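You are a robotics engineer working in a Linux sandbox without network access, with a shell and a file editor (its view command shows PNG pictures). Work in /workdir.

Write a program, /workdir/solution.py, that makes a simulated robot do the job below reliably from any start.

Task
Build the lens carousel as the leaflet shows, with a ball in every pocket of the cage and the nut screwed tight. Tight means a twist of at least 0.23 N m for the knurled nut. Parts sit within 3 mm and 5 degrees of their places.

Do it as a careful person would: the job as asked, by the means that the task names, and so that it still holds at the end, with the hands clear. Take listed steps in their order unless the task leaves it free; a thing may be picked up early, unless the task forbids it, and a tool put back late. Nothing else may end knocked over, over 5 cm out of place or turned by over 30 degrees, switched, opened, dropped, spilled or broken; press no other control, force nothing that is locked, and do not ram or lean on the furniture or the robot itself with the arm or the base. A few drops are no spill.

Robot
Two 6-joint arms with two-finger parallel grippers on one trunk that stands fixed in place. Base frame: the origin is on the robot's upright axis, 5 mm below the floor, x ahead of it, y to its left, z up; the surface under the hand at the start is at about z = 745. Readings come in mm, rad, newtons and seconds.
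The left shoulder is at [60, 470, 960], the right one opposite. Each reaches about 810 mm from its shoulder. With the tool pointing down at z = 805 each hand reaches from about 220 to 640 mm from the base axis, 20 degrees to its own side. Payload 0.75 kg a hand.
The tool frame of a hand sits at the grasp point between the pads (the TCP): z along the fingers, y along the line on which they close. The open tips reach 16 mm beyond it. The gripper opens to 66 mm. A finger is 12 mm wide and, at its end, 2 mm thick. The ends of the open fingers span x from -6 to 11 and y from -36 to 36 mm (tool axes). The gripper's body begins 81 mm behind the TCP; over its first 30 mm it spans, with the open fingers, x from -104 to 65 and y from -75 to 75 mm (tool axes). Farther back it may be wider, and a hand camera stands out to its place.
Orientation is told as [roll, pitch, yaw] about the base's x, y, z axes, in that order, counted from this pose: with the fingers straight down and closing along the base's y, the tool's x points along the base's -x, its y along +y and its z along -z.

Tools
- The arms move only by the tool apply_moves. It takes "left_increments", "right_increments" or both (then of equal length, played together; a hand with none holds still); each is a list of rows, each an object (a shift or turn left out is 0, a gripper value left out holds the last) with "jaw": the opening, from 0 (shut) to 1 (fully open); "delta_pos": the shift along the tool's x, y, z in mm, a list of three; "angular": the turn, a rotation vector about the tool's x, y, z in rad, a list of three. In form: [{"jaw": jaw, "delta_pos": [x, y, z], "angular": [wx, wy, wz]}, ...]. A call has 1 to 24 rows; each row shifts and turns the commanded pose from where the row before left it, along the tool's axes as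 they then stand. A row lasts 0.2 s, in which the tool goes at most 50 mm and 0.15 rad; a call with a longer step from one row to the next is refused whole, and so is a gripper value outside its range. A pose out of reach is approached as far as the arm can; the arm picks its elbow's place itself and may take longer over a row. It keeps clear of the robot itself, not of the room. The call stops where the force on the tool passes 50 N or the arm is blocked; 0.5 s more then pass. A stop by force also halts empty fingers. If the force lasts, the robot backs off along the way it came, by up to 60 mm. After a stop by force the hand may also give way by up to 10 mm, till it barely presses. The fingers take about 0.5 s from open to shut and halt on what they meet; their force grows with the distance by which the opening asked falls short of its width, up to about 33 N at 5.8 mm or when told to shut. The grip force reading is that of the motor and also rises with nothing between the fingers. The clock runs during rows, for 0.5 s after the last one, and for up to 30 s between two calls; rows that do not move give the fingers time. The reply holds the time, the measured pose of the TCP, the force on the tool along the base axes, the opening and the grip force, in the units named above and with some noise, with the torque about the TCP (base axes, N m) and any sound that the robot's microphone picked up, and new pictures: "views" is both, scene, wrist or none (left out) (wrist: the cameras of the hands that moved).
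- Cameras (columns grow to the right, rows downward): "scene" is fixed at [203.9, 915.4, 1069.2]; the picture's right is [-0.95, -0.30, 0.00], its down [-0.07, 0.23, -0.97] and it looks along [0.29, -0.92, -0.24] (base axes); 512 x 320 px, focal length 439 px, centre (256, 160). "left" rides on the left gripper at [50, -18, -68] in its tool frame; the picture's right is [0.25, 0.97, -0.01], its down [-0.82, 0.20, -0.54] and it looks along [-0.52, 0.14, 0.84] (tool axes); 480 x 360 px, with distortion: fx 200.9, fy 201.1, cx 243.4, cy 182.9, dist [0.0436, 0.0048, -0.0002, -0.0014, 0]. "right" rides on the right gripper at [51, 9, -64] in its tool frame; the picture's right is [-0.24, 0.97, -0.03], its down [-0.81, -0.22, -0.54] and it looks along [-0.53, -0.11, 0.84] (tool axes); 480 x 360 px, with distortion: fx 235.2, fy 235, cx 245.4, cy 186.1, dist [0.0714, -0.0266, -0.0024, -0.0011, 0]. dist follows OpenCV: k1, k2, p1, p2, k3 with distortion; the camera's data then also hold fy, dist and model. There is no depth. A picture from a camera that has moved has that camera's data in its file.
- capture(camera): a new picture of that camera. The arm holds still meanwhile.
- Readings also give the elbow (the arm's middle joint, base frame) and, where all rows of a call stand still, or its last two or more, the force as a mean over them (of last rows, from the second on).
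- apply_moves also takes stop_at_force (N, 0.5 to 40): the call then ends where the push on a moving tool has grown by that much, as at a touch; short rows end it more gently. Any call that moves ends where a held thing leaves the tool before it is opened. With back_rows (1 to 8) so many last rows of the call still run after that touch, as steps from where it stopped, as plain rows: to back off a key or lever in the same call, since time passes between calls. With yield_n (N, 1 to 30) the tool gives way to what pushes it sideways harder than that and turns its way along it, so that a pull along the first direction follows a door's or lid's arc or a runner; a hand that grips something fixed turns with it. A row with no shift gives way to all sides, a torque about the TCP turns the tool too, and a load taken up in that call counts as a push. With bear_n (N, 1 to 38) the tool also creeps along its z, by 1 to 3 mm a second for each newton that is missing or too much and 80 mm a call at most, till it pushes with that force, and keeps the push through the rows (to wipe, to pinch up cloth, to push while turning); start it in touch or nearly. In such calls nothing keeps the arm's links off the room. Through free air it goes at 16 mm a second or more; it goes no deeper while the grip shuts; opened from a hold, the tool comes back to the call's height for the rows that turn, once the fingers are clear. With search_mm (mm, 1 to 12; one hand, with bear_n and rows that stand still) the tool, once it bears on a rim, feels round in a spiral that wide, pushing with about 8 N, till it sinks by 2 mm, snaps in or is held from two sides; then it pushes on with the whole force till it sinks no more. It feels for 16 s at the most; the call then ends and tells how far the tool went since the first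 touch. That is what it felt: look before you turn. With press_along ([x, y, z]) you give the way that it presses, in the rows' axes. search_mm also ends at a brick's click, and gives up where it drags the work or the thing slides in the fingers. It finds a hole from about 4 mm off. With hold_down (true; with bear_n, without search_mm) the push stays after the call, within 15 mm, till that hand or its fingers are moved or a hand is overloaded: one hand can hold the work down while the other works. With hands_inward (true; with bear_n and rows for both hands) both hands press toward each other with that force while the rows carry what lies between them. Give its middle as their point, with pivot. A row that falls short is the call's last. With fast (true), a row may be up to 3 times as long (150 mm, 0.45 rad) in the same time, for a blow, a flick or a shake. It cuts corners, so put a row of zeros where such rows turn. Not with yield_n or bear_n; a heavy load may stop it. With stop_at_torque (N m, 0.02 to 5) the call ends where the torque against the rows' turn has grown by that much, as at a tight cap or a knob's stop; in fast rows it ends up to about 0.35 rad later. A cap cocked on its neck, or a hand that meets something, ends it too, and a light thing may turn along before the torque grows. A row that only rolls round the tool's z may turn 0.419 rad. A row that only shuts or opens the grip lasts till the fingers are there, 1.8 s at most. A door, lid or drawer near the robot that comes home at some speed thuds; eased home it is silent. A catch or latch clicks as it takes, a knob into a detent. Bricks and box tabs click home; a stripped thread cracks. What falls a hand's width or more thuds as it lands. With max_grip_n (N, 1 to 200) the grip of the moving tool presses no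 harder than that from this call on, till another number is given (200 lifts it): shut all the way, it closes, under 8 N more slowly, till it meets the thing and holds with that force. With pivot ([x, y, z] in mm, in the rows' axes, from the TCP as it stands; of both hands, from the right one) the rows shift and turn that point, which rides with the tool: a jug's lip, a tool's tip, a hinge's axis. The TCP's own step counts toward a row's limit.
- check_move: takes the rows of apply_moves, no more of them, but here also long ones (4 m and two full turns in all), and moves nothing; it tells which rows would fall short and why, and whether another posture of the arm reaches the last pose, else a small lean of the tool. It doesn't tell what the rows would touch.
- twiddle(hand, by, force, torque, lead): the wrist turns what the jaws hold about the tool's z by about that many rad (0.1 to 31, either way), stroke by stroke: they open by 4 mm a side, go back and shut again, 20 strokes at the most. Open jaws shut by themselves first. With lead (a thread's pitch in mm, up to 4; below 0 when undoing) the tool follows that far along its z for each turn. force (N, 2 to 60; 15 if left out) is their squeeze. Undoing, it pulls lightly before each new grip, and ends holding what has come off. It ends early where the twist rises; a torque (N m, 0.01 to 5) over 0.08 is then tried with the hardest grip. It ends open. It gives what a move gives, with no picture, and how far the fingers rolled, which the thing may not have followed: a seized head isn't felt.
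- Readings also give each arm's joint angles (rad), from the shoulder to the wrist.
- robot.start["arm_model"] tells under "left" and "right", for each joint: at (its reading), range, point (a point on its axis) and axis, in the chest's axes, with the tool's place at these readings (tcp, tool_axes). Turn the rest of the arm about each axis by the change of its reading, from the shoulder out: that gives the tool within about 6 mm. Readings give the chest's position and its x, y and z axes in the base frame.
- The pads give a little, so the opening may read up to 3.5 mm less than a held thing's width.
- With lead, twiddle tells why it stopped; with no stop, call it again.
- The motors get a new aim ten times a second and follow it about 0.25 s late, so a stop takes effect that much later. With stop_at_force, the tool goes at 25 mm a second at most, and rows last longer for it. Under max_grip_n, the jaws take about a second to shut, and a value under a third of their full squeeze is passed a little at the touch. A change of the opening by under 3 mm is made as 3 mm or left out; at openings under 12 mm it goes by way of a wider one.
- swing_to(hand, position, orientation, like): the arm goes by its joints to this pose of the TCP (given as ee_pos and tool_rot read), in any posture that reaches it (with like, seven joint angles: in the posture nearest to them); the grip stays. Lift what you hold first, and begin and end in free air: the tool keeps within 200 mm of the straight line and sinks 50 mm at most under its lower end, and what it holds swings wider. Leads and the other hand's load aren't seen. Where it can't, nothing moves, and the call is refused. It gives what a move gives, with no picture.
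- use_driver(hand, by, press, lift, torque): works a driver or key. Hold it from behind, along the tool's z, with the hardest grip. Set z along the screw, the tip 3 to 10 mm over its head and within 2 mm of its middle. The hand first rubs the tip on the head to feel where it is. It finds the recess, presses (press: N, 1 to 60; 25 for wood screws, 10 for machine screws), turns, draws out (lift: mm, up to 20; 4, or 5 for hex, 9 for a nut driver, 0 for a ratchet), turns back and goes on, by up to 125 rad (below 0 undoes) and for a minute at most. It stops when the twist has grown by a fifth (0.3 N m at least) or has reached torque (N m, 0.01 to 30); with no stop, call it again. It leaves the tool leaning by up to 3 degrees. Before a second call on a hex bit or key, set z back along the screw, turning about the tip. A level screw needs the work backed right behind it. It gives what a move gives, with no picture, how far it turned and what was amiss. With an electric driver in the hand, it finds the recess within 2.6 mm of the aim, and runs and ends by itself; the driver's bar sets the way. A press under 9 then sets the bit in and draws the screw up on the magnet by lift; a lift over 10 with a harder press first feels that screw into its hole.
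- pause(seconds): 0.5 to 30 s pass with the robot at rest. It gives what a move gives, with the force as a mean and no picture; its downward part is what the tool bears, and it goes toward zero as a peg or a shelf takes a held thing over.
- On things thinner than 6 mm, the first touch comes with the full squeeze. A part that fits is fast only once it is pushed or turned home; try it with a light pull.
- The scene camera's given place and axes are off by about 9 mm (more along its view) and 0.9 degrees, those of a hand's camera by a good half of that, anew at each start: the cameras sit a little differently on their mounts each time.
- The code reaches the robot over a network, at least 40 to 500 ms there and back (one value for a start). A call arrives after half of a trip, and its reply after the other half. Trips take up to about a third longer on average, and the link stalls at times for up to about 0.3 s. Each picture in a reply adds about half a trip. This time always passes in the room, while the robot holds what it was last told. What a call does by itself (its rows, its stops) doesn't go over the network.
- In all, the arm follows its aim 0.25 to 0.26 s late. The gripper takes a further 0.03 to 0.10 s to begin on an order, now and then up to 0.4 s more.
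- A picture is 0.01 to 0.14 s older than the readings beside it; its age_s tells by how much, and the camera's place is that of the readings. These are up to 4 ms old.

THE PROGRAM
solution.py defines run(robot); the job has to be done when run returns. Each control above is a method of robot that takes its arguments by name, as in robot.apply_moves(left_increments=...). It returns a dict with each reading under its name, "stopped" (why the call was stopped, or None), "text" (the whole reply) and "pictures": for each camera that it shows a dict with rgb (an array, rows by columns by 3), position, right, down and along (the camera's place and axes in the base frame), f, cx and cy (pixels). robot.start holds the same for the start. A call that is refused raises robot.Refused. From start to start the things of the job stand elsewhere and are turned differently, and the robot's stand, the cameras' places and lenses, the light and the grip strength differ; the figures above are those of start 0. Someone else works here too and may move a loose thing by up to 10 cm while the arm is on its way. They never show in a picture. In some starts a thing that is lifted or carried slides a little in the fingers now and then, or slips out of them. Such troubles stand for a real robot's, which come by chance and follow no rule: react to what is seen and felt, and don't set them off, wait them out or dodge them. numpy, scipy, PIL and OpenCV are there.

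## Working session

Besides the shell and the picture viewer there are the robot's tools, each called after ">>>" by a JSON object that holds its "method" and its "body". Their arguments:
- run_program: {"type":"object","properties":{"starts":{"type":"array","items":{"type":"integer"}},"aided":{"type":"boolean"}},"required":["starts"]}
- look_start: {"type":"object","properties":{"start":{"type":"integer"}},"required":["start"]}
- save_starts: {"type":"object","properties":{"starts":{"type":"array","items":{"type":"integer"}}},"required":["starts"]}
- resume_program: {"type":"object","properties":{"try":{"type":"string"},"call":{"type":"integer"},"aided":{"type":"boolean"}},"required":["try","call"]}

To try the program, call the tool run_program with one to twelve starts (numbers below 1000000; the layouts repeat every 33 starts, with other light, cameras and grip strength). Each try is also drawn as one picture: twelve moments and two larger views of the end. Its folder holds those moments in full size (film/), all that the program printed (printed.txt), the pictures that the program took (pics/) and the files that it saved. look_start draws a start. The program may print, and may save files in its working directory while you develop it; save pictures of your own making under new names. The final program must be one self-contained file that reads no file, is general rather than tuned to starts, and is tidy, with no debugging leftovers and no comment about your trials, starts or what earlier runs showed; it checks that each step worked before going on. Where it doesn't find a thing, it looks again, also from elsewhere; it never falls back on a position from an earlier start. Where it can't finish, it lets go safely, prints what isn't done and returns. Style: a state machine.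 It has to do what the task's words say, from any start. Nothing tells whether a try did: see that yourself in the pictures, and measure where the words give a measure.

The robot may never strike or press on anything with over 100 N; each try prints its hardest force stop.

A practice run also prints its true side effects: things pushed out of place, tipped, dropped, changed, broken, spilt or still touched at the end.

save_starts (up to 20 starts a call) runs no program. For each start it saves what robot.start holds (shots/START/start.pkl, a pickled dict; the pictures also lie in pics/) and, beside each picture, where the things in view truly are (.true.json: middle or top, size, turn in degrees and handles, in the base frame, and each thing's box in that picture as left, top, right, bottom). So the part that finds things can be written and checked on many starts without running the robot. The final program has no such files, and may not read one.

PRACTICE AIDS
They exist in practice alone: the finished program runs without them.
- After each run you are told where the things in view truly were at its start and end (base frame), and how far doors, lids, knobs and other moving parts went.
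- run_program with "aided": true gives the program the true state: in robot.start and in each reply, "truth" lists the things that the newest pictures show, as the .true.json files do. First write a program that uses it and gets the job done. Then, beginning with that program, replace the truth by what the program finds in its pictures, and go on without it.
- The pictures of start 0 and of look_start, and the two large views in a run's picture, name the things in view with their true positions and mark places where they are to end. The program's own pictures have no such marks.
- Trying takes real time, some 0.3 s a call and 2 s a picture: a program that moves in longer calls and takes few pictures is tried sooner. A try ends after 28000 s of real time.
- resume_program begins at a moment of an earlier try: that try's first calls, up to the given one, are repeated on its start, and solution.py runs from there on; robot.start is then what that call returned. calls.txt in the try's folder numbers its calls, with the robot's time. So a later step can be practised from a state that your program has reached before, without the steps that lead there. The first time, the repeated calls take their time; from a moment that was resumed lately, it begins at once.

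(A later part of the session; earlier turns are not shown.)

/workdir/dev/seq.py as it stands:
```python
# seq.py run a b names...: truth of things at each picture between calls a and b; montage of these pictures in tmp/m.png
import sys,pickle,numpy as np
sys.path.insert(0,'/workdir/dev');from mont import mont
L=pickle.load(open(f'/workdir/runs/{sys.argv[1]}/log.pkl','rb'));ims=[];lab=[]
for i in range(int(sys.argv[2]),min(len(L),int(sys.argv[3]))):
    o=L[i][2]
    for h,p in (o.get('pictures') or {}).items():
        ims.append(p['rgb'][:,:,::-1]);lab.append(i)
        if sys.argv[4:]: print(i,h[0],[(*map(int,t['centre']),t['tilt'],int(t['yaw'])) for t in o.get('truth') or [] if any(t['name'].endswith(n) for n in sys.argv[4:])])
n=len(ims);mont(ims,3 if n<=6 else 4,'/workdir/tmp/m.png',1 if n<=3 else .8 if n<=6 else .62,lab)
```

```bash
cd /workdir && python dev/seq.py 037_start196 101 145 && cat src/c_parts.py
```

```text
# ---------------------------------------------------------------- parts

@dataclass(frozen=True)
class Kind:
    """A round part at nominal size."""
    name: str
    tubes: tuple  # coaxial bodies: outer radius, inner radius, bottom, top
    rims: tuple  # circles that show as edges: radius, height; the first two are the plainest
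    colours: tuple = ()  # circles of known colour: radius, height, colour

    @property
    def radius(self):
        return self.tubes[0][0]

    @property
    def height(self):
        return self.tubes[-1][3]

    @property
    def wide(self):
        return self.radius > 50


# Lowest and highest brightness (against the picture's median), redness and yellowness.
WOOD = ((-1.2, 0.25, 0.25), (1.2, 1.0, 1.5))
STEEL = ((-1.5, -0.13, -0.2), (1.5, 0.15, 0.22))
WHITE = ((0.0, -0.12, -0.15), (2.0, 0.17, 0.27))
BLACK = ((-2.5, -0.12, -0.17), (-0.35, 0.13, 0.2))
BRASS = ((-1.2, 0.0, 0.85), (1.4, 0.5, 2.5))
BRONZE = ((-1.2, 0.26, 0.38), (1.2, 0.8, 1.2))
MIRRORING_BRONZE = ((-1.2, 0.1, 0.2), (1.2, 0.8, 1.2))

BASE = Kind("base", ((85, 0, 0, 15), (32.7, 0, 15, 22), (4, 0, 22, 83.5)),
            ((85, 15), (32, 22.2), (85, 0), (32.7, 15), (3.2, 83.5)), ((60, 15, WOOD), (22, 22, STEEL)))
RACE = Kind("race", ((56, 33.5, 0, 6),),
            ((56, 6), (33.5, 6), (56, 0), (33.5, 0)), ((38, 6, STEEL), (52, 6, STEEL)))
BUSH = Kind("bush", ((8, 4.5, 0, 43.5),),
            ((8, 42), (4.5, 43.5), (8, 0)), ((8, 22, MIRRORING_BRONZE), (6.2, 43.5, BRONZE)))
CAGE = Kind("cage", ((58, 8.5, 0, 4.5), (14, 8.5, 4.5, 13)),
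            ((58, 4.5), (8.5, 13), (58, 0), (14, 13)), ((27, 4.5, WHITE),))
BALL = Kind("ball", ((8, 0, 2, 14),),
            ((8, 8), (5.7, 12)), ((3.5, 14, STEEL),))
DISC = Kind("disc", ((56, 8.5, 0, 2), (14, 8.5, 2, 11.5)),
            ((56, 2), (8.5, 11.5), (56, 0), (14, 11.5)), ((24, 2, STEEL), (45, 2, STEEL)))
PLATTER = Kind("platter", ((85, 8.5, 0, 11.5), (22.5, 8.5, 11.5, 25.5)),
               ((85, 11.5), (8.5, 25.5), (85, 0), (22, 25.5)), ((55, 11.5, WOOD), (15, 25.5, WOOD)))
WASHER = Kind("washer", ((14, 4.8, 0, 3),),
              ((14, 3), (4.8, 3), (14, 0), (4.8, 0)), ((9.5, 3, BRASS),))
NUT = Kind("nut", ((16, 4, 0, 15.8),),
           ((16, 15.8), (4, 15.8), (16, 0)), ((10, 15.8, BLACK),))
POCKETS, POCKET_CIRCLE, POCKET_RADIUS = 9, 45.0, 8.7
BALL_FACE = lattice(*[np.linspace(-6, 6, 11)] * 2)


def circle(radius, height):
    """Points round a horizontal circle, and its tangents."""
    angles = np.linspace(0, 2 * np.pi, int(18 + 0.8 * radius), endpoint=False)
    return radius * direction(angles) + height * UP, direction(angles + np.pi / 2)


@lru_cache(maxsize=None)
def skin(kind):
    rings = []
    for outer, inner, bottom, top in kind.tubes:
        rings += [circle(radius, top)[0] for radius in np.arange(outer, inner, -9.0)]
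        rings += [circle(outer, height)[0][::2] for height in np.arange(bottom, top - 3, 7.0)]
    return np.vstack(rings)


def ball_outline(eye):
    """A polished ball's silhouette and the horizon that it mirrors."""
    middle = BALL.radius * UP
    sight = (eye - middle) / np.linalg.norm(eye - middle)
    across = np.linalg.svd(sight[None])[2][[1, 2, 0]]
    points, tangents = circle(BALL.radius, 0)
    horizon = sight + points / BALL.radius - 0.08 * UP
    horizon *= BALL.radius / np.linalg.norm(horizon, axis=1, keepdims=True)
    onward = np.roll(horizon, -1, 0) - np.roll(horizon, 1, 0)
    return np.vstack([points @ across, horizon]) + middle, np.vstack([tangents @ across, onward])


def likeness(tones, colour):
    """1 for tones within the colour's range, falling to 0 outside it."""
    outside = (tones - np.clip(tones, *colour)) / [0.3, 0.1, 0.15]
    return np.exp(-(outside ** 2).sum(-1))


@dataclass(eq=False)
class Part:
    """A part somewhere in the room; its foot is the middle of its underside."""
    kind: Kind
    foot: np.ndarray
    size: float
    axes: np.ndarray = field(default_factory=lambda: np.eye(3))
    score: float = 0.0

    @property
    def tilt(self):
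        return np.arccos(np.clip(self.axes[2, 2], -1, 1))

    def world(self, points):
        return self.foot + self.size * points @ self.axes.T

    def local(self, points):
        return (points - self.foot) @ self.axes / self.size

    def changed(self, x):
        """Shifted (mm), turned (hundredths of a rad) and grown (percent)."""
        return replace(self, foot=self.foot + x[:3], axes=turn(x[3:6] / 100) @ self.axes,
                       size=self.size * (1 + x[6] / 100))

    def moved(self, shift):
        return replace(self, foot=self.foot + shift)

    def tipped(self, slant):
        """Leaning by this turn from the upright, with the middle of its top where it is."""
        axes = turn(slant)
        return replace(self, foot=self.foot + self.size * self.kind.height * (self.axes - axes)[:, 2], axes=axes)

    def surface(self):
        """Points all over the part."""
        return self.world(skin(self.kind))

    def distance(self, points):
        """About how far the points are from the part, its holes counted as solid."""
        points = self.local(points)
        return self.size * np.min([np.max([flat(points) - radius, bottom - points[..., 2], points[..., 2] - top], 0)
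                                   for radius, _, bottom, top in self.kind.tubes], 0)

    def pockets(self):
        """Middles of the cage's pockets at its upper face, in its own frame."""
        return POCKET_CIRCLE * direction(np.arange(POCKETS) * 2 * np.pi / POCKETS) + CAGE.tubes[0][3] * UP

    def outline(self, eye):
        """Edge points and their tangents as seen from the eye, in the part's own frame."""
        eye = self.local(eye)
        if self.kind is BALL:
            return ball_outline(eye)
        curves = [circle(*rim) for rim in self.kind.rims]
        for radius, _, bottom, top in self.kind.tubes:
            if top - bottom > 20 and flat(eye) > radius:
                heights = np.arange(bottom + 2, top - 2, 2.5)[:, None] * UP
                for angle in bearing(eye) + np.array([-1, 1]) * np.arccos(radius / flat(eye)):
                    curves.append((radius * direction(angle) + heights, np.tile(UP, (len(heights), 1))))
        if self.kind is CAGE:
            points, tangents = circle(POCKET_RADIUS, 0)
            curves += [(points[::2] + middle, tangents[::2]) for middle in self.pockets()]
        return tuple(np.vstack(column) for column in zip(*curves))

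    def hides(self, points, eye):
        """Which of the points this part covers from the eye."""
        points = self.local(points)
        sight = self.local(eye) - points
        nearest = -(points[:, :2] * sight[:, :2]).sum(1) / (flat(sight) ** 2 + 1e-9)
        covered = np.zeros(len(points), bool)
        for outer, inner, bottom, top in self.kind.tubes:
            enter, leave = np.sort(np.clip([(z - points[:, 2]) / (sight[:, 2] + 1e-9)
                                            for z in (bottom + 0.1, top - 0.1)], 0, 1), 0)
            radii = [flat(points + t[:, None] * sight) for t in (enter, leave, np.clip(nearest, enter, leave))]
            covered |= (leave > enter) & (radii[2] < outer - 0.1) & (np.maximum(*radii[:2]) > inner + 0.1)
        return covered

    def visible(self, view, others=()):
        """The outline's points that show in a view: own frame, pixels and picture normals."""
        points, tangents = self.outline(view.eye)
        world = self.world(points)
        pixels = view.pixels(world)
        shown = (sample(view.clear, pixels) > 0) & ((world - view.eye) @ view.axes[:, 2] > 20)
        for part in (*others, self):
            if shown.any() and (part is not self or self.kind is not BALL):
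                shown &= ~part.hides(world, view.eye)
        normal = normals(pixels, view.pixels(self.world(points + 0.1 * tangents)))
        return points[shown], pixels[shown], normal[shown]


def edge_agreement(view, pixels, normal, spacing=1.0):
    """Near 1 where the picture has a clear edge across the normal, about 0 on plain or busy ground."""
    along = normal[..., ::-1] * [1, -1]
    across, lengthwise = (((view.tones(pixels + spacing * d) - view.tones(pixels - spacing * d)) ** 2).sum(-1)
                          for d in (normal, along))
    return (across - lengthwise) / (across + lengthwise + 0.01)


def nearest_edges(view, pixels, normal, reach):
    """The best edge within reach along each normal, and how far to trust it."""
    offsets = np.arange(-reach, reach + 0.01, 0.25)
    normal, along = normal[:, None], (normal[:, ::-1] * [1, -1])[:, None]
    line = pixels[:, None] + normal * offsets[:, None]
    before, after = (np.mean([sample(view.colour, line + side * normal + a * along) for a in (-1, 0, 1)], 0)
                     for side in (-0.7, 0.7))
    rise = np.linalg.norm((after - before) / before.mean(1, keepdims=True) @ TONES.T, axis=2)
    peaks = np.zeros_like(rise)
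    peaks[:, 1:-1] = rise[:, 1:-1] * (rise[:, 1:-1] >= np.maximum(rise[:, :-2], rise[:, 2:]))
    best = (peaks * np.exp(-(offsets / reach) ** 2)).argmax(1)
    index = np.arange(len(pixels))
    return line[index, best], np.clip(peaks[index, best] / 0.12, 0, 1) ** 2


def fit(part, views, others=(), shift=5.0, rise=5.0, tilt=0.0, grow=0.0, reaches=(5, 3, 2, 1.5)):
    """Fits a part to the edges in the views; the arguments tell how far off it may be."""
    spread = np.array([shift, shift, rise, 100 * tilt, 100 * tilt, 10 * (part.kind is CAGE), 100 * grow]) + 1e-3
    x = np.zeros(7)
    for reach in reaches:
        sights = [(view, *part.changed(x).visible(view, others)) for view in views]
        matches = [(view, points, normal, *nearest_edges(view, pixels, normal, reach))
                   for view, points, pixels, normal in sights if len(points) > 5]
        if not matches:
            return replace(part, score=0.0)

        def misses(y):
            trial = part.changed(y)
            return np.concatenate([((view.pixels(trial.world(points)) - edges) * normal).sum(1)
                                   for view, points, normal, edges, _ in matches])

        trust = 0.2 * np.concatenate([match[-1] for match in matches])
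        for _ in range(2):
            x = robust_step(misses, x, trust, reach / 3, spread ** -2.0)
    part = part.changed(x)
    agreement = np.concatenate([edge_agreement(view, *part.visible(view, others)[1:]) for view, *_ in matches])
    part.score = agreement.sum() / (len(agreement) + 5)
    return part


def snap(part, views, shifts, others=()):
    """The part moved by that one of the shifts at which its outline agrees best with the views."""
    total = np.zeros(len(shifts))
    for view in views:
        points, _, normal = part.visible(view, others)
        some = slice(None, None, len(points) // 120 + 1)
        for batch in np.array_split(np.arange(len(shifts)), len(shifts) // 1000 + 1):
            pixels = view.pixels(part.world(points[some]) + shifts[batch, None])
            total[batch] += (edge_agreement(view, pixels, normal[some], 1.5) * sample(view.clear, pixels)).sum(1)
    return part.moved(shifts[(total - 0.01 * np.linalg.norm(shifts, axis=1)).argmax()])


def shifts_within(sideways, upright, step):
    across, up = (step * np.arange(-round(span / step), round(span / step) + 1) for span in (sideways, upright / 1.5))
    return lattice(across, across, 1.5 * up)


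def best_views(part, views, count=6):
    """The views that show the most of a part, from near and from above."""
    def merit(view):
        sight = view.eye - part.foot
        return len(part.visible(view)[0]) * sight[2] ** 2 / np.linalg.norm(sight) ** 3

    return sorted(views, key=merit)[-count:]


def colour_match(part, views, others=()):
    """How well the part's least fitting face has its colour, in the better half of the views."""
    matches = []
    for radius, height, colour in part.kind.colours:
        points, values = part.world(circle(radius, height)[0]), []
        for view in views:
            pixels = view.pixels(points)
            shown = sample(view.clear, pixels) > 0
            for other in (*others, part):
                shown &= ~other.hides(points, view.eye)
            if shown.sum() > 3:
                values.append(likeness(view.tones(pixels[shown]), colour).mean())
        matches.append(np.mean(sorted(values)[len(values) // 2:]) if values else 0.0)
    return min(matches)


def ball_faces(ball, views, others):
    """The brightness over the ball's face in each view that shows all of it, and that camera's acuity."""
    for view in views:
        sight = (view.eye - ball.foot) / np.linalg.norm(view.eye - ball.foot)
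        points = ball.world(7 * UP) + ball.size * BALL_FACE @ np.linalg.svd(sight[None])[2][1:]
        pixels = view.pixels(points)
        hidden = any(other.hides(points + 8 * sight, view.eye).any() for other in others)
        if sample(view.clear, pixels).all() and not hidden:
            yield view.tones(pixels)[:, 0], view.camera.acuity


def sparkle(ball, views, others, unseen):
    """The fine contrast where a ball would be, about 1 for a ball; the last argument stands in if it is hidden."""
    return np.mean([np.median(abs(cv2.Laplacian(face.reshape(11, 11), -1).ravel()[flat(BALL_FACE) < 4.4])) / acuity
                    for face, acuity in ball_faces(ball, views, others)] or unseen)


def glint(ball, views, others):
    """1 where a ball's highlight shows, 0 on dull things such as the empty cups that the balls come in."""
    faces = [face[flat(BALL_FACE) < 6] for face, _ in ball_faces(ball, views, others)]
    return np.interp(np.mean([face.max() - np.percentile(face, 75) for face in faces] or 0.16), [0.1, 0.22], [0, 1])


def turned_to_pockets(cage, views):
    """The cage turned about its axis so that its pockets lie on those in the views."""
    def agreement(trial):
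        return sum(edge_agreement(view, *trial.visible(view)[1:], spacing=2.0).sum() for view in views)

    steps = np.linspace(-np.pi / POCKETS, np.pi / POCKETS, 20, endpoint=False)
    return max((replace(cage, axes=cage.axes @ turn(angle * UP)) for angle in steps), key=agreement)


class TopView:
    """Several views blended on horizontal planes; what lies in a plane shows sharply in it."""

    def __init__(self, views, low, high, cell):
        self.views, self.low, self.cell = views, np.array(low[:2], float), cell
        self.coarse = np.ceil((np.array(high[:2]) - self.low) / (8 * cell)).astype(int)
        self.planes = {}

    def place(self, index, z):
        return at_height(self.low + self.cell * np.array(index), z)

    def pixels(self, points):
        return ((points[..., :2] - self.low) / self.cell)[..., ::-1]

    def plane(self, z):
        """Tones, edge directions (as doubled angles) and coverage at about this height."""
        z = 4 * round(z / 4)
        if z not in self.planes:
            grid = lattice(*(start + self.cell * (8 * np.arange(n) + 3.5) for start, n in zip(self.low, self.coarse)),
                           [z]).reshape(*self.coarse, 3)
            total, cover = 1e-9, 1e-9
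            for view in self.views:
                sight = view.eye - grid
                steep = (sight[..., 2] / np.linalg.norm(sight, axis=2)) ** 8 * (200 / sight[..., 2]) ** 2
                maps = cv2.resize(np.dstack([view.pixels(grid), steep]).astype(np.float32), None, fx=8, fy=8)
                soft = cv2.blur(view.clear.astype(np.float32), (31, 31), borderType=cv2.BORDER_CONSTANT)
                image = np.dstack([view.colour / view.level, np.clip(2 * soft - 1, 0, 1) * view.clear])
                values = sample(image, maps[..., :2])
                weight = values[..., 3:] * maps[..., 2:]
                total, cover = total + weight * values[..., :3], cover + weight
            tones = np.log(total / cover) @ TONES.T
            seen = cv2.erode((cover[..., 0] > 0.003).astype(np.uint8), np.ones((3, 3)))
            gx, gy = (cv2.Sobel(tones, -1, *order, scale=0.25) for order in ((0, 1), (1, 0)))
            xx, yy, xy = (gx * gx).sum(2), (gy * gy).sum(2), (gx * gy).sum(2)
            self.planes[z] = tones, np.array([xx - yy, 2 * xy]) * (seen / (xx + yy + 0.005)), seen
        return self.planes[z]

    def ring(self, radius):
        """A ring's weights, and the directions that edges along it have."""
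        steps = self.cell * np.arange(-int(radius / self.cell) - 2, int(radius / self.cell) + 3)
        offsets = steps[:, None] + 1j * steps
        weights = np.exp(-((abs(offsets) - radius) / self.cell) ** 2)
        doubled = 2 * np.angle(offsets)
        return weights / weights.sum(), np.array([np.cos(doubled), np.sin(doubled)])

    def response(self, kind, z, size):
        """How much each spot looks like the part, standing at height z."""
        shape = 0
        for radius, height in kind.rims[:2]:
            weights, directions = self.ring(radius * size)
            for channel, along in zip(self.plane(z + height * size)[1], directions):
                shape = shape + cv2.filter2D(channel, -1, weights * along) / 2
        radius, height, colour = kind.colours[-1]
        tones, _, seen = self.plane(z + height * size)
        return shape * (0.2 + cv2.filter2D(likeness(tones, colour) * seen, -1, self.ring(radius * size)[0]))

    def candidates(self, kind, levels, sizes, count):
        """The likeliest places for a part, the best first."""
        options = lattice(levels, sizes)
        best, choice = 0.0, 0
        for index, option in enumerate(options):
            response = self.response(kind, *option)
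            best, choice = np.maximum(best, response), np.where(response > best, index, choice)
        window = np.ones((2 * int(min(kind.radius, 30) / self.cell) + 1,) * 2)
        peaks = np.argwhere((best == cv2.dilate(best, window)) & (best > 0.08))
        parts = []
        for i, j in sorted(peaks, key=lambda peak: -best[tuple(peak)])[:count]:
            z, size = options[choice[i, j]]
            parts.append(Part(kind, self.place((i, j), z), size, score=best[i, j]))
        return parts


def match(guess, views, others, sideways, upright, tilt=0.0, grow=0.0):
    """Fits a part near a guess and scores it by its edges and its colour."""
    part = snap(guess, views, shifts_within(sideways, upright, 1.5), others)
    if part.kind is CAGE:
        part = turned_to_pockets(part, views)
    part = fit(part, views, others, rise=upright / 2, tilt=tilt, grow=grow,
               reaches=(8, 5, 3, 2, 1.5) if part.kind.wide else (5, 3, 2, 1.5) if tilt else (3, 2, 1.5))
    colour = colour_match(part, views, others)
    if part.kind is BALL:
        polish = min(1, sparkle(part, views[-3:], others, 1.0) / 0.8) * glint(part, views[-3:], others)
        part.score *= colour ** 2 * polish
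    else:
        part.score *= np.sqrt(colour)
    return part


def confirm(guess, views, others=(), sideways=6.0, upright=6.0, grow=0.0):
    """The best match near a guess; the nut may also lean steeply on the edge of a board."""
    views, kind = best_views(guess, views), guess.kind
    if kind is not NUT:
        return match(guess, views, others, sideways, upright, 0.1 * (kind.wide and kind is not BASE), grow)
    level = match(guess.tipped(np.zeros(3)), views, others, sideways, upright)
    slants = lattice([0.28, 0.55], np.arange(8) * np.pi / 4) if 0.2 < level.score < 0.72 else []
    leaning = [match(level.tipped(tilt * direction(angle)), views, others, 4.5, 4.5, 0.1) for tilt, angle in slants]
    return max([level] + [part for part in leaning if part.tilt > 0.12 and part.score > level.score + 0.06],
               key=lambda part: part.score)


def seen_twice(ball, views, others):
    """Whether two views show the ball's outline, so that its distance is known."""
    sights = [(view, *ball.visible(view, others)[1:]) for view in views]
    return sum(edge_agreement(*sight).sum() > 11 for sight in sights if len(sight[1])) > 1


def pin_down(guess, views, others):
    """The best match in close views; a ball's distance is easily misjudged, so it is also sought nearer and farther."""
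    part = confirm(guess, views, others, 7.5, 6)
    if part.kind is not BALL:
        return part
    sights = [view.eye - part.foot for view in views]
    balls = [confirm(part.moved(rise * sight / sight[2]), views, others, 3, 4.5)
             for sight in sights for rise in range(-18, 19, 9)]
    return max([part] + balls, key=lambda ball: ball.score * (1.0 if seen_twice(ball, views, others) else 0.7))


def plausible(part, strictness=1.0):
    return part.score > strictness * (0.26 if part.kind is BALL else 0.48)
```

View /workdir/tmp/m.png

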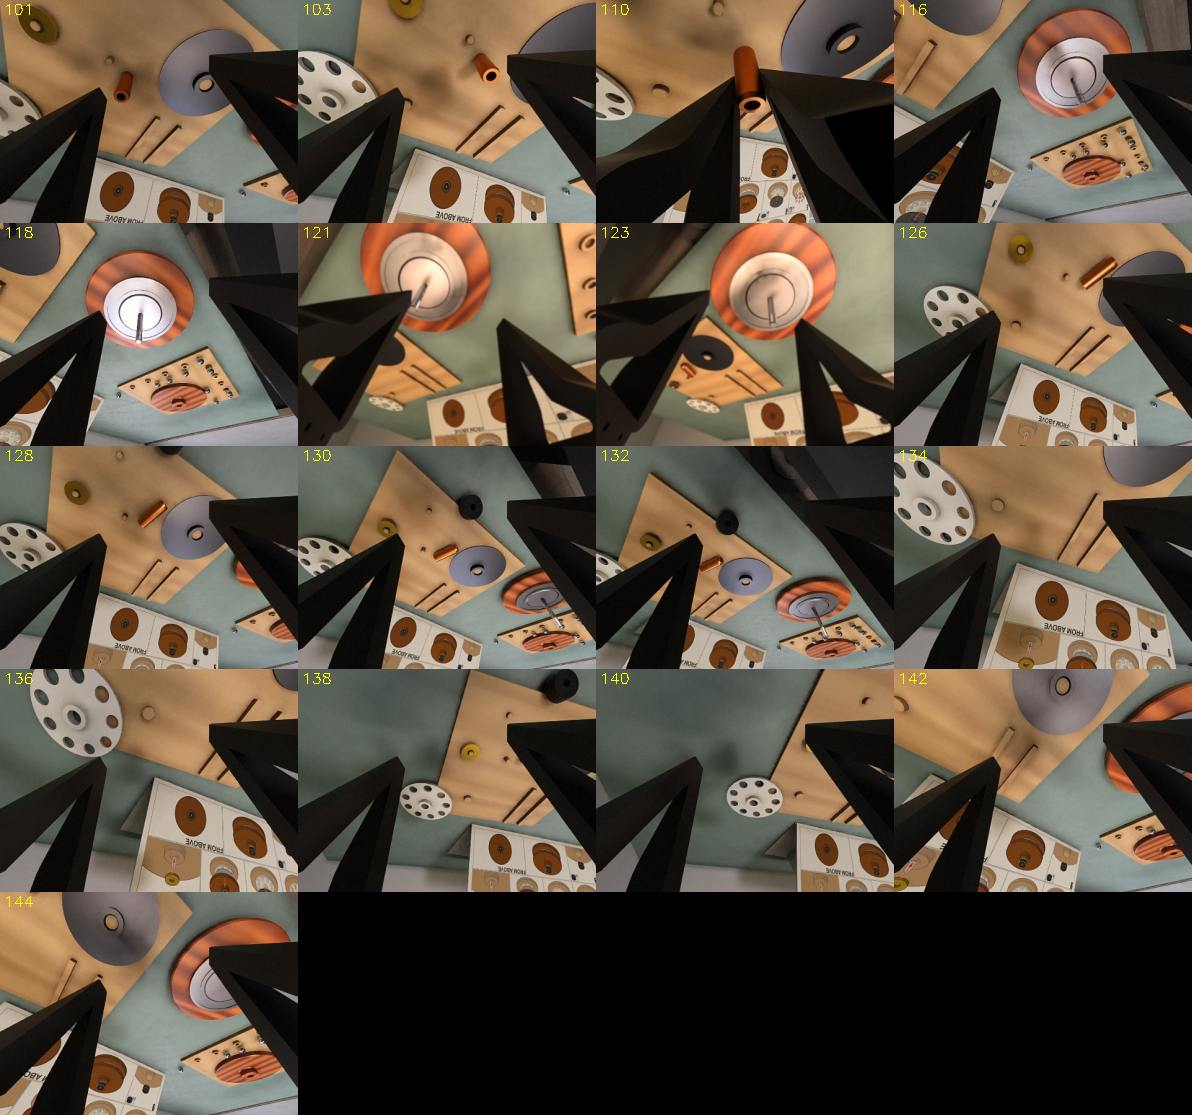

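```bash
cd /workdir && cat src/a_arm.py
```

```text
"""Builds the lens carousel: race, bush, cage, nine balls, thrust disc, platter, washer and nut.

All lengths are in mm and all angles in rad. A hand's pose is that of the point between its
fingertips, corrected for the joint errors that the cameras reveal.
"""
from dataclasses import dataclass, field, replace
from functools import lru_cache

import cv2
import numpy as np
from scipy.spatial import cKDTree
from scipy.spatial.transform import Rotation

UP = np.array([0.0, 0.0, 1.0])
FINGERS_DOWN = np.diag([-1.0, 1.0, -1.0])
TIP = np.array([2.0, 0.0, 16.0])
FULL_OPENING = 66.0
WRIST_NEAREST, WRIST_REACH, WRIST_ROLL = 175.0, 594.0, 2.92
PLATFORM_FRONT, PLATFORM_TOP = 189.0, 846.0  # of what the arms stand on, with a margin
JOINTS = [0, 1, 3, 4, 5, 6]
SIDEWAYS_ONLY = np.array([0.4, 0.4, 0, 0, 0, 0])
JOINT_STIFFNESS = np.array([120.0, 240.0, 240.0, 60.0, 100.0, 8.0])
JOINT_PLAY = np.array([0.002, 0.013, 0.007, 0.003, 0.005, 0.005])


class Trouble(Exception):
    """A step did not work out; the state machine decides what to try next."""


# ---------------------------------------------------------------- geometry

def turn(vector):
    return cv2.Rodrigues(np.asarray(vector, float))[0]


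def turn_vector(rotation):
    return Rotation.from_matrix(rotation).as_rotvec()


def attitude(heading, lean=0.0):
    """Fingers down, facing the heading, with the tips swung forward by the lean."""
    return turn([0, 0, heading]) @ turn([0, -lean, 0]) @ FINGERS_DOWN


def direction(angle):
    return np.stack([np.cos(angle), np.sin(angle), np.zeros_like(angle)], -1)


def bearing(vector):
    return np.arctan2(vector[1], vector[0])


def flat(vector):
    """Horizontal length."""
    return np.hypot(vector[..., 0], vector[..., 1])


def at_height(point, z):
    return np.array([point[0], point[1], z], float)


def wrap(angle, period=2 * np.pi):
    return (angle + period / 2) % period - period / 2


def lattice(*axes):
    return np.stack(np.meshgrid(*axes, indexing="ij"), -1).reshape(-1, len(axes))


def robust_step(residuals, x, weight, width, stiffness, rest=0.0):
    """One Gauss-Newton step under a Cauchy loss, with springs that pull x toward rest."""
    r = residuals(x)
    jacobian = np.array([(residuals(x + d) - r) / 0.01 for d in 0.01 * np.eye(len(x))]).T
    w = weight / (width ** 2 + r ** 2)
    normal = jacobian.T @ (jacobian * w[:, None]) + np.diag(stiffness)
    return x - np.linalg.solve(normal, jacobian.T @ (w * r) + stiffness * (x - rest))


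# ---------------------------------------------------------------- arms

# Points on the open fingers, the gripper's body, the camera and the handle, in the tool frame.
HULL = np.vstack([*np.linspace(lattice([-2, 8], [-30, 30], [16]), lattice([-33, 26], [-56, 56], [-44]), 7),
                  lattice([-36, 40], np.linspace(-75, 75, 5), [-76, -104, -134]),
                  lattice([46], [-20, 20], [-60]), lattice([62], [-25, 25], [-80]),
                  lattice([-83, -133], [-45, 0, 45], [-96, -134])])


class Arm:
    """One arm: its kinematics, its readings, and moves that make up for its soft joints."""

    def __init__(self, robot, side):
        self.robot, self.side = robot, side
        self.sign = 1 if side == "left" else -1
        model, chest = robot.start["arm_model"][side], np.array(robot.start["chest position"])
        self.home = np.array(model["at"])[JOINTS]
        self.limits = np.array(model["range"])[JOINTS]
        self.points = np.array(model["point"])[JOINTS] + chest
        self.axes = np.array(model["axis"])[JOINTS]
        self.axes /= np.linalg.norm(self.axes, axis=1, keepdims=True)
        self.home_tcp = np.array(model["tcp"]) + chest
        self.home_axes = turn(turn_vector(np.array(model["tool_axes"]).T))
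        self.shoulder = self.points[1]
        self.lengths = np.linalg.norm(np.diff(self.points[[1, 2, 4]], axis=0), axis=1)
        self.tip_to_wrist = (self.points[4] - self.home_tcp) @ self.home_axes - TIP
        self.handedness = np.sign(self.axes[5] @ self.home_axes[:, 2])
        self.error = np.zeros(9)  # joint offsets in hundredths of a rad, then the stand's shift
        self.trim = np.zeros(6)  # what the command must exceed the goal by: shift, then turn
        self.flank = np.zeros(6)  # the side of its play that each joint was last driven to
        self.bend = np.zeros(6)  # how far the joints are sent on in order to press
        self.read(robot.start)
        self.command = self.chain(self.q)[:2]
        self.goal = self.pose()

    def chain(self, q):
        """TCP position, tool axes and Jacobian at the given joint angles."""
        rotation, shift, points, axes = np.eye(3), np.zeros(3), [], []
        for point, axis, angle in zip(self.points, self.axes, q - self.home):
            points.append(rotation @ point + shift)
            axes.append(rotation @ axis)
            step = turn(axis * angle)
            shift = shift + rotation @ (point - step @ point)
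            rotation = rotation @ step
        tcp = rotation @ self.home_tcp + shift
        jacobian = np.vstack([np.cross(axes, tcp - np.array(points)).T, np.array(axes).T])
        return tcp, rotation @ self.home_axes, jacobian

    def pose(self, q=None):
        tcp, axes, _ = self.chain((self.q if q is None else q) + self.error[:6] / 100)
        return tcp + self.error[6:] + axes @ TIP, axes

    @property
    def tip(self):
        return self.pose()[0]

    def wrist(self, tip, axes):
        """Where the wrist is for this pose, counted from the shoulder."""
        return tip - self.error[6:] + axes @ self.tip_to_wrist - self.shoulder

    def arm_angles(self, wrist):
        """Swing, shoulder and elbow angles for a place of the wrist, up to constants."""
        (upper, fore), span = self.lengths, np.linalg.norm(wrist)
        lift = np.arcsin(wrist[2] / span) + np.arccos((upper ** 2 + span ** 2 - fore ** 2) / (2 * upper * span))
        bend = np.arccos((span ** 2 - upper ** 2 - fore ** 2) / (2 * upper * fore))
        return np.array([bearing(wrist) * self.axes[0, 2], -lift, bend])

    def solve(self, tip, axes):
        """Joint readings at which the hand has this pose, or None if it is out of reach."""
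        wrist = self.wrist(tip, axes)
        if np.linalg.norm(wrist) > self.lengths.sum() - 2:
            return None
        q = self.home.copy()
        q[:3] += wrap(self.arm_angles(wrist) - self.arm_angles(self.points[4] - self.shoulder))
        frame = np.array([self.axes[3], self.axes[4], np.cross(self.axes[3], self.axes[4])])
        rest = self.home_axes @ self.chain(q)[1].T @ axes @ self.home_axes.T @ turn(self.axes[4] * self.home[4])
        q[3:] = wrap(Rotation.from_matrix(frame @ rest @ frame.T).as_euler("XYX") + self.home[3:] * [1, 0, 1])
        q -= self.error[:6] / 100
        q[5] = np.clip(q[5], -WRIST_ROLL, WRIST_ROLL)
        inside = (q > self.limits[:, 0] + 0.04) & (q < self.limits[:, 1] - 0.04)
        return q if inside.all() and q[4] > 0.1 else None

    def crowding(self, q):
        """How far the hand intrudes on the robot's platform or on the foot of its own arm."""
        tcp, axes, _ = self.chain(q)
        points = tcp + HULL @ axes.T
        foot = np.interp(points[:, 2] - PLATFORM_TOP, [-10, 50], [136, 110]) - flat(points - self.shoulder)
        return (PLATFORM_FRONT - points[points[:, 2] < PLATFORM_TOP, 0]).max(initial=foot.max())

    def reaches(self, tip, axes):
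        """Whether the pose is well within reach, clear of the robot and away from the wrist's singularity."""
        wrist = self.wrist(tip, axes)
        if np.linalg.norm(wrist) > WRIST_REACH or flat(wrist) < WRIST_NEAREST:
            return False
        q = self.solve(tip, axes)
        return q is not None and q[4] > 0.3 and abs(q[3]) < 2.2 and abs(q[5]) < 2.7 and self.crowding(q) < -2

    def within_reach(self, tip, axes):
        """The pose, shifted if it is too far out or too near the robot."""
        for _ in range(5):
            wrist = self.wrist(tip, axes)
            radius = np.clip(flat(wrist), WRIST_NEAREST, np.sqrt(WRIST_REACH ** 2 - wrist[2] ** 2))
            tip = tip + (radius - flat(wrist)) * direction(bearing(wrist))
            q = self.solve(tip, axes)
            if q is None or self.crowding(q) < 0:
                break
            tip = tip + [self.crowding(q) + 3, 0, 0]
        return tip, axes

    def read(self, reply):
        """Takes over a reply; the finer TCP reading refines the rounded joint angles."""
        self.reply = reply
        q = np.array(self.reading("joint angles"))[JOINTS]
        tcp, axes, jacobian = self.chain(q)
        measured = Rotation.from_euler("xyz", self.reading("tool_rot")).as_matrix() @ FINGERS_DOWN
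        weight = np.repeat([10.0, 2000.0], 3)
        jacobian = jacobian * weight[:, None]
        gap = weight * np.r_[self.reading("ee_pos") - tcp, turn_vector(measured @ axes.T)]
        self.q = q + np.linalg.solve(jacobian.T @ jacobian + 4e6 * np.eye(6), jacobian.T @ gap)
        self.opening = self.reading("grip_width")

    def reading(self, name):
        return self.reply[f"{self.side}_{name}"]

    def play(self, rows, **options):
        """Sends rows; if they are cut short, it notes where the commanded pose has got to and gives up."""
        for first in range(0, len(rows), 24):
            self.read(self.robot.apply_moves(**{f"{self.side}_increments": rows[first:first + 24]}, **options))
            short = [key for key in self.reply if key.startswith(f"{self.side} hand ")]
            if self.reply["stopped"]:
                log('   stop', self.side, self.reply["stopped"])  #D
                self.command, self.goal, self.bend = self.chain(self.q)[:2], self.pose(), np.zeros(6)
                raise Trouble(self.reply["stopped"])
            if short and "angular" in rows[first]:
                self.command, self.goal = self.command_for(self.q + self.bend), self.pose()
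                raise Trouble(short[0])

    def command_for(self, q):
        """The pose to command so that the joints come to rest at these angles."""
        tcp, axes, _ = self.chain(q + self.flank * JOINT_PLAY)
        return tcp + self.trim[:3], turn(self.trim[3:]) @ axes

    def rows_to(self, tcp, axes):
        """Rows that take the commanded pose to the given one."""
        origin, origin_axes = self.command
        swing = turn_vector(origin_axes.T @ axes)
        count = int(max(np.linalg.norm(tcp - origin) / 49, np.linalg.norm(swing) / 0.145)) + 1
        rows = []
        for t in np.arange(1, count + 1) / count:
            here, now = self.command
            self.command = origin + (tcp - origin) * t, origin_axes @ turn(swing * t)
            rows.append({"delta_pos": (now.T @ (self.command[0] - here)).tolist(),
                         "angular": turn_vector(now.T @ self.command[1]).tolist()})
        return rows

    def path(self, first, end, step):
        """Joint angles on the way from the given ones to a pose, or None if there is no way.

        The wrist circles the shoulder and the fingertips change their height evenly.
        """
        last = self.solve(*end)
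        if first is None or last is None:
            return None
        start = self.pose(first)
        origin, target = (np.array([bearing(self.wrist(*pose)), flat(self.wrist(*pose)), pose[0][2]])
                          for pose in (start, end))
        count = int(max(np.linalg.norm(end[0] - start[0]) / step, abs(last - first).max() / 0.12)) + 1
        path = []
        for t in np.arange(1, count + 1) / count:
            axes = self.pose(first + (last - first) * t)[1]
            swing, radius, height = origin + (target - origin) * t
            path.append(self.solve(at_height(radius * direction(swing) - self.wrist(np.zeros(3), axes), height), axes))
        return None if any(q is None for q in path) else path

    def move(self, tip, axes=None, step=35.0, learn=0.7, press=0.0, slack=24.0):
        """Goes to a pose and learns from where the hand came to rest; it gives up if that is off by the slack.

        With press, the joints are sent on by as much as a purely upward force would bend them back,
        which lets a free hand sink by that many mm and makes a blocked one push straight down.
        """
        tip, axes = np.array(tip, float), self.goal[1] if axes is None else axes
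        path = self.path(self.q, (tip, axes), step)
        if path is None:
            raise Trouble(f"the {self.side} hand cannot get there")
        self.goal, before, rows = (tip, axes), self.q + self.bend, []
        for q in path:
            levers = self.chain(q)[2][2]
            self.bend = -press * (levers / JOINT_STIFFNESS) / (levers ** 2 / JOINT_STIFFNESS).sum()
            self.flank = np.clip(self.flank + (q + self.bend - before) / 0.001, -1, 1)
            before = q + self.bend
            rows += self.rows_to(*self.command_for(before))
        self.play(rows)
        here, now = self.pose()
        log('   mv', self.side[0], tip, 'e', here - tip, 'trim', self.trim[:3], 'F', self.reading('force'), self.opening, *([f'press {press}'] if press else []))  #D
        if np.linalg.norm(tip - here) > slack + press:
            self.relax()
            raise Trouble(f"the {self.side} hand is held up")
        self.trim += learn * np.r_[np.clip(tip - here, -8, 8), turn_vector(axes @ now.T)]

    def relax(self):
        """Stops pushing against whatever the hand touches."""
        self.bend, self.flank = np.zeros(6), np.zeros(6)
        self.move(*self.pose(), slack=np.inf)

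    def settle(self, tip, sideways=1.5, upright=2.0, tries=4):
        """Repeats a move until the fingertips rest within the tolerances."""
        for _ in range(tries):
            miss = self.tip - tip
            if flat(miss) < sideways and abs(miss[2]) < upright:
                break
            self.move(tip, step=12, learn=0.35, slack=14)

    def descend(self, tip):
        """Goes down to a place without bearing on what is in the way; returns by how much it stays above."""
        self.move(tip, step=10, learn=SIDEWAYS_ONLY)
        for _ in range(2):
            miss = self.tip - tip
            if (flat(miss) > 1.8 or abs(miss[2]) > 1.3) and self.reading("force")[2] < 22:
                self.move(self.goal[0] - np.clip(miss[2], -1.5, 2) * UP, learn=SIDEWAYS_ONLY)
        short = self.tip[2] - tip[2]
        if self.tip[2] > self.goal[0][2] + 4:
            self.move(tip + (short + 0.5) * UP, learn=0)
        return short

    def roll(self, angle, step=0.41, **options):
        """Turns the last joint alone; a positive angle screws in."""
        count = int(abs(angle) / step) + 1
        self.command = self.command[0], self.command[1] @ turn(angle * UP)
        self.goal = self.goal[0], self.goal[1] @ turn(angle * UP)
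        self.play([{"angular": [0, 0, angle / count]}] * count, **options)

    def roll_back(self):
        self.roll(0.07 - WRIST_ROLL - self.handedness * self.q[5])

    def note_roll(self):
        """Once it has moved freely after a stop on torque, the wrist shows how far it has been sent."""
        angle = turn_vector(self.command[1].T @ self.chain(self.q)[1])[2]
        log('  note_roll', 100 * angle)  #D
        self.command = self.command[0], self.command[1] @ turn(angle * UP)

    def set_jaw(self, opening):
        if abs(opening - self.opening) > 1.5:
            self.play([{"jaw": float(np.clip(opening / FULL_OPENING, 0, 1))}])

    def feel(self, name, count):
        """The upward part of the force or torque, as a mean over several readings."""
        values = []
        for _ in range(count):
            self.play([{}])
            values.append(self.reading(name)[2])
        return np.mean(values)
```

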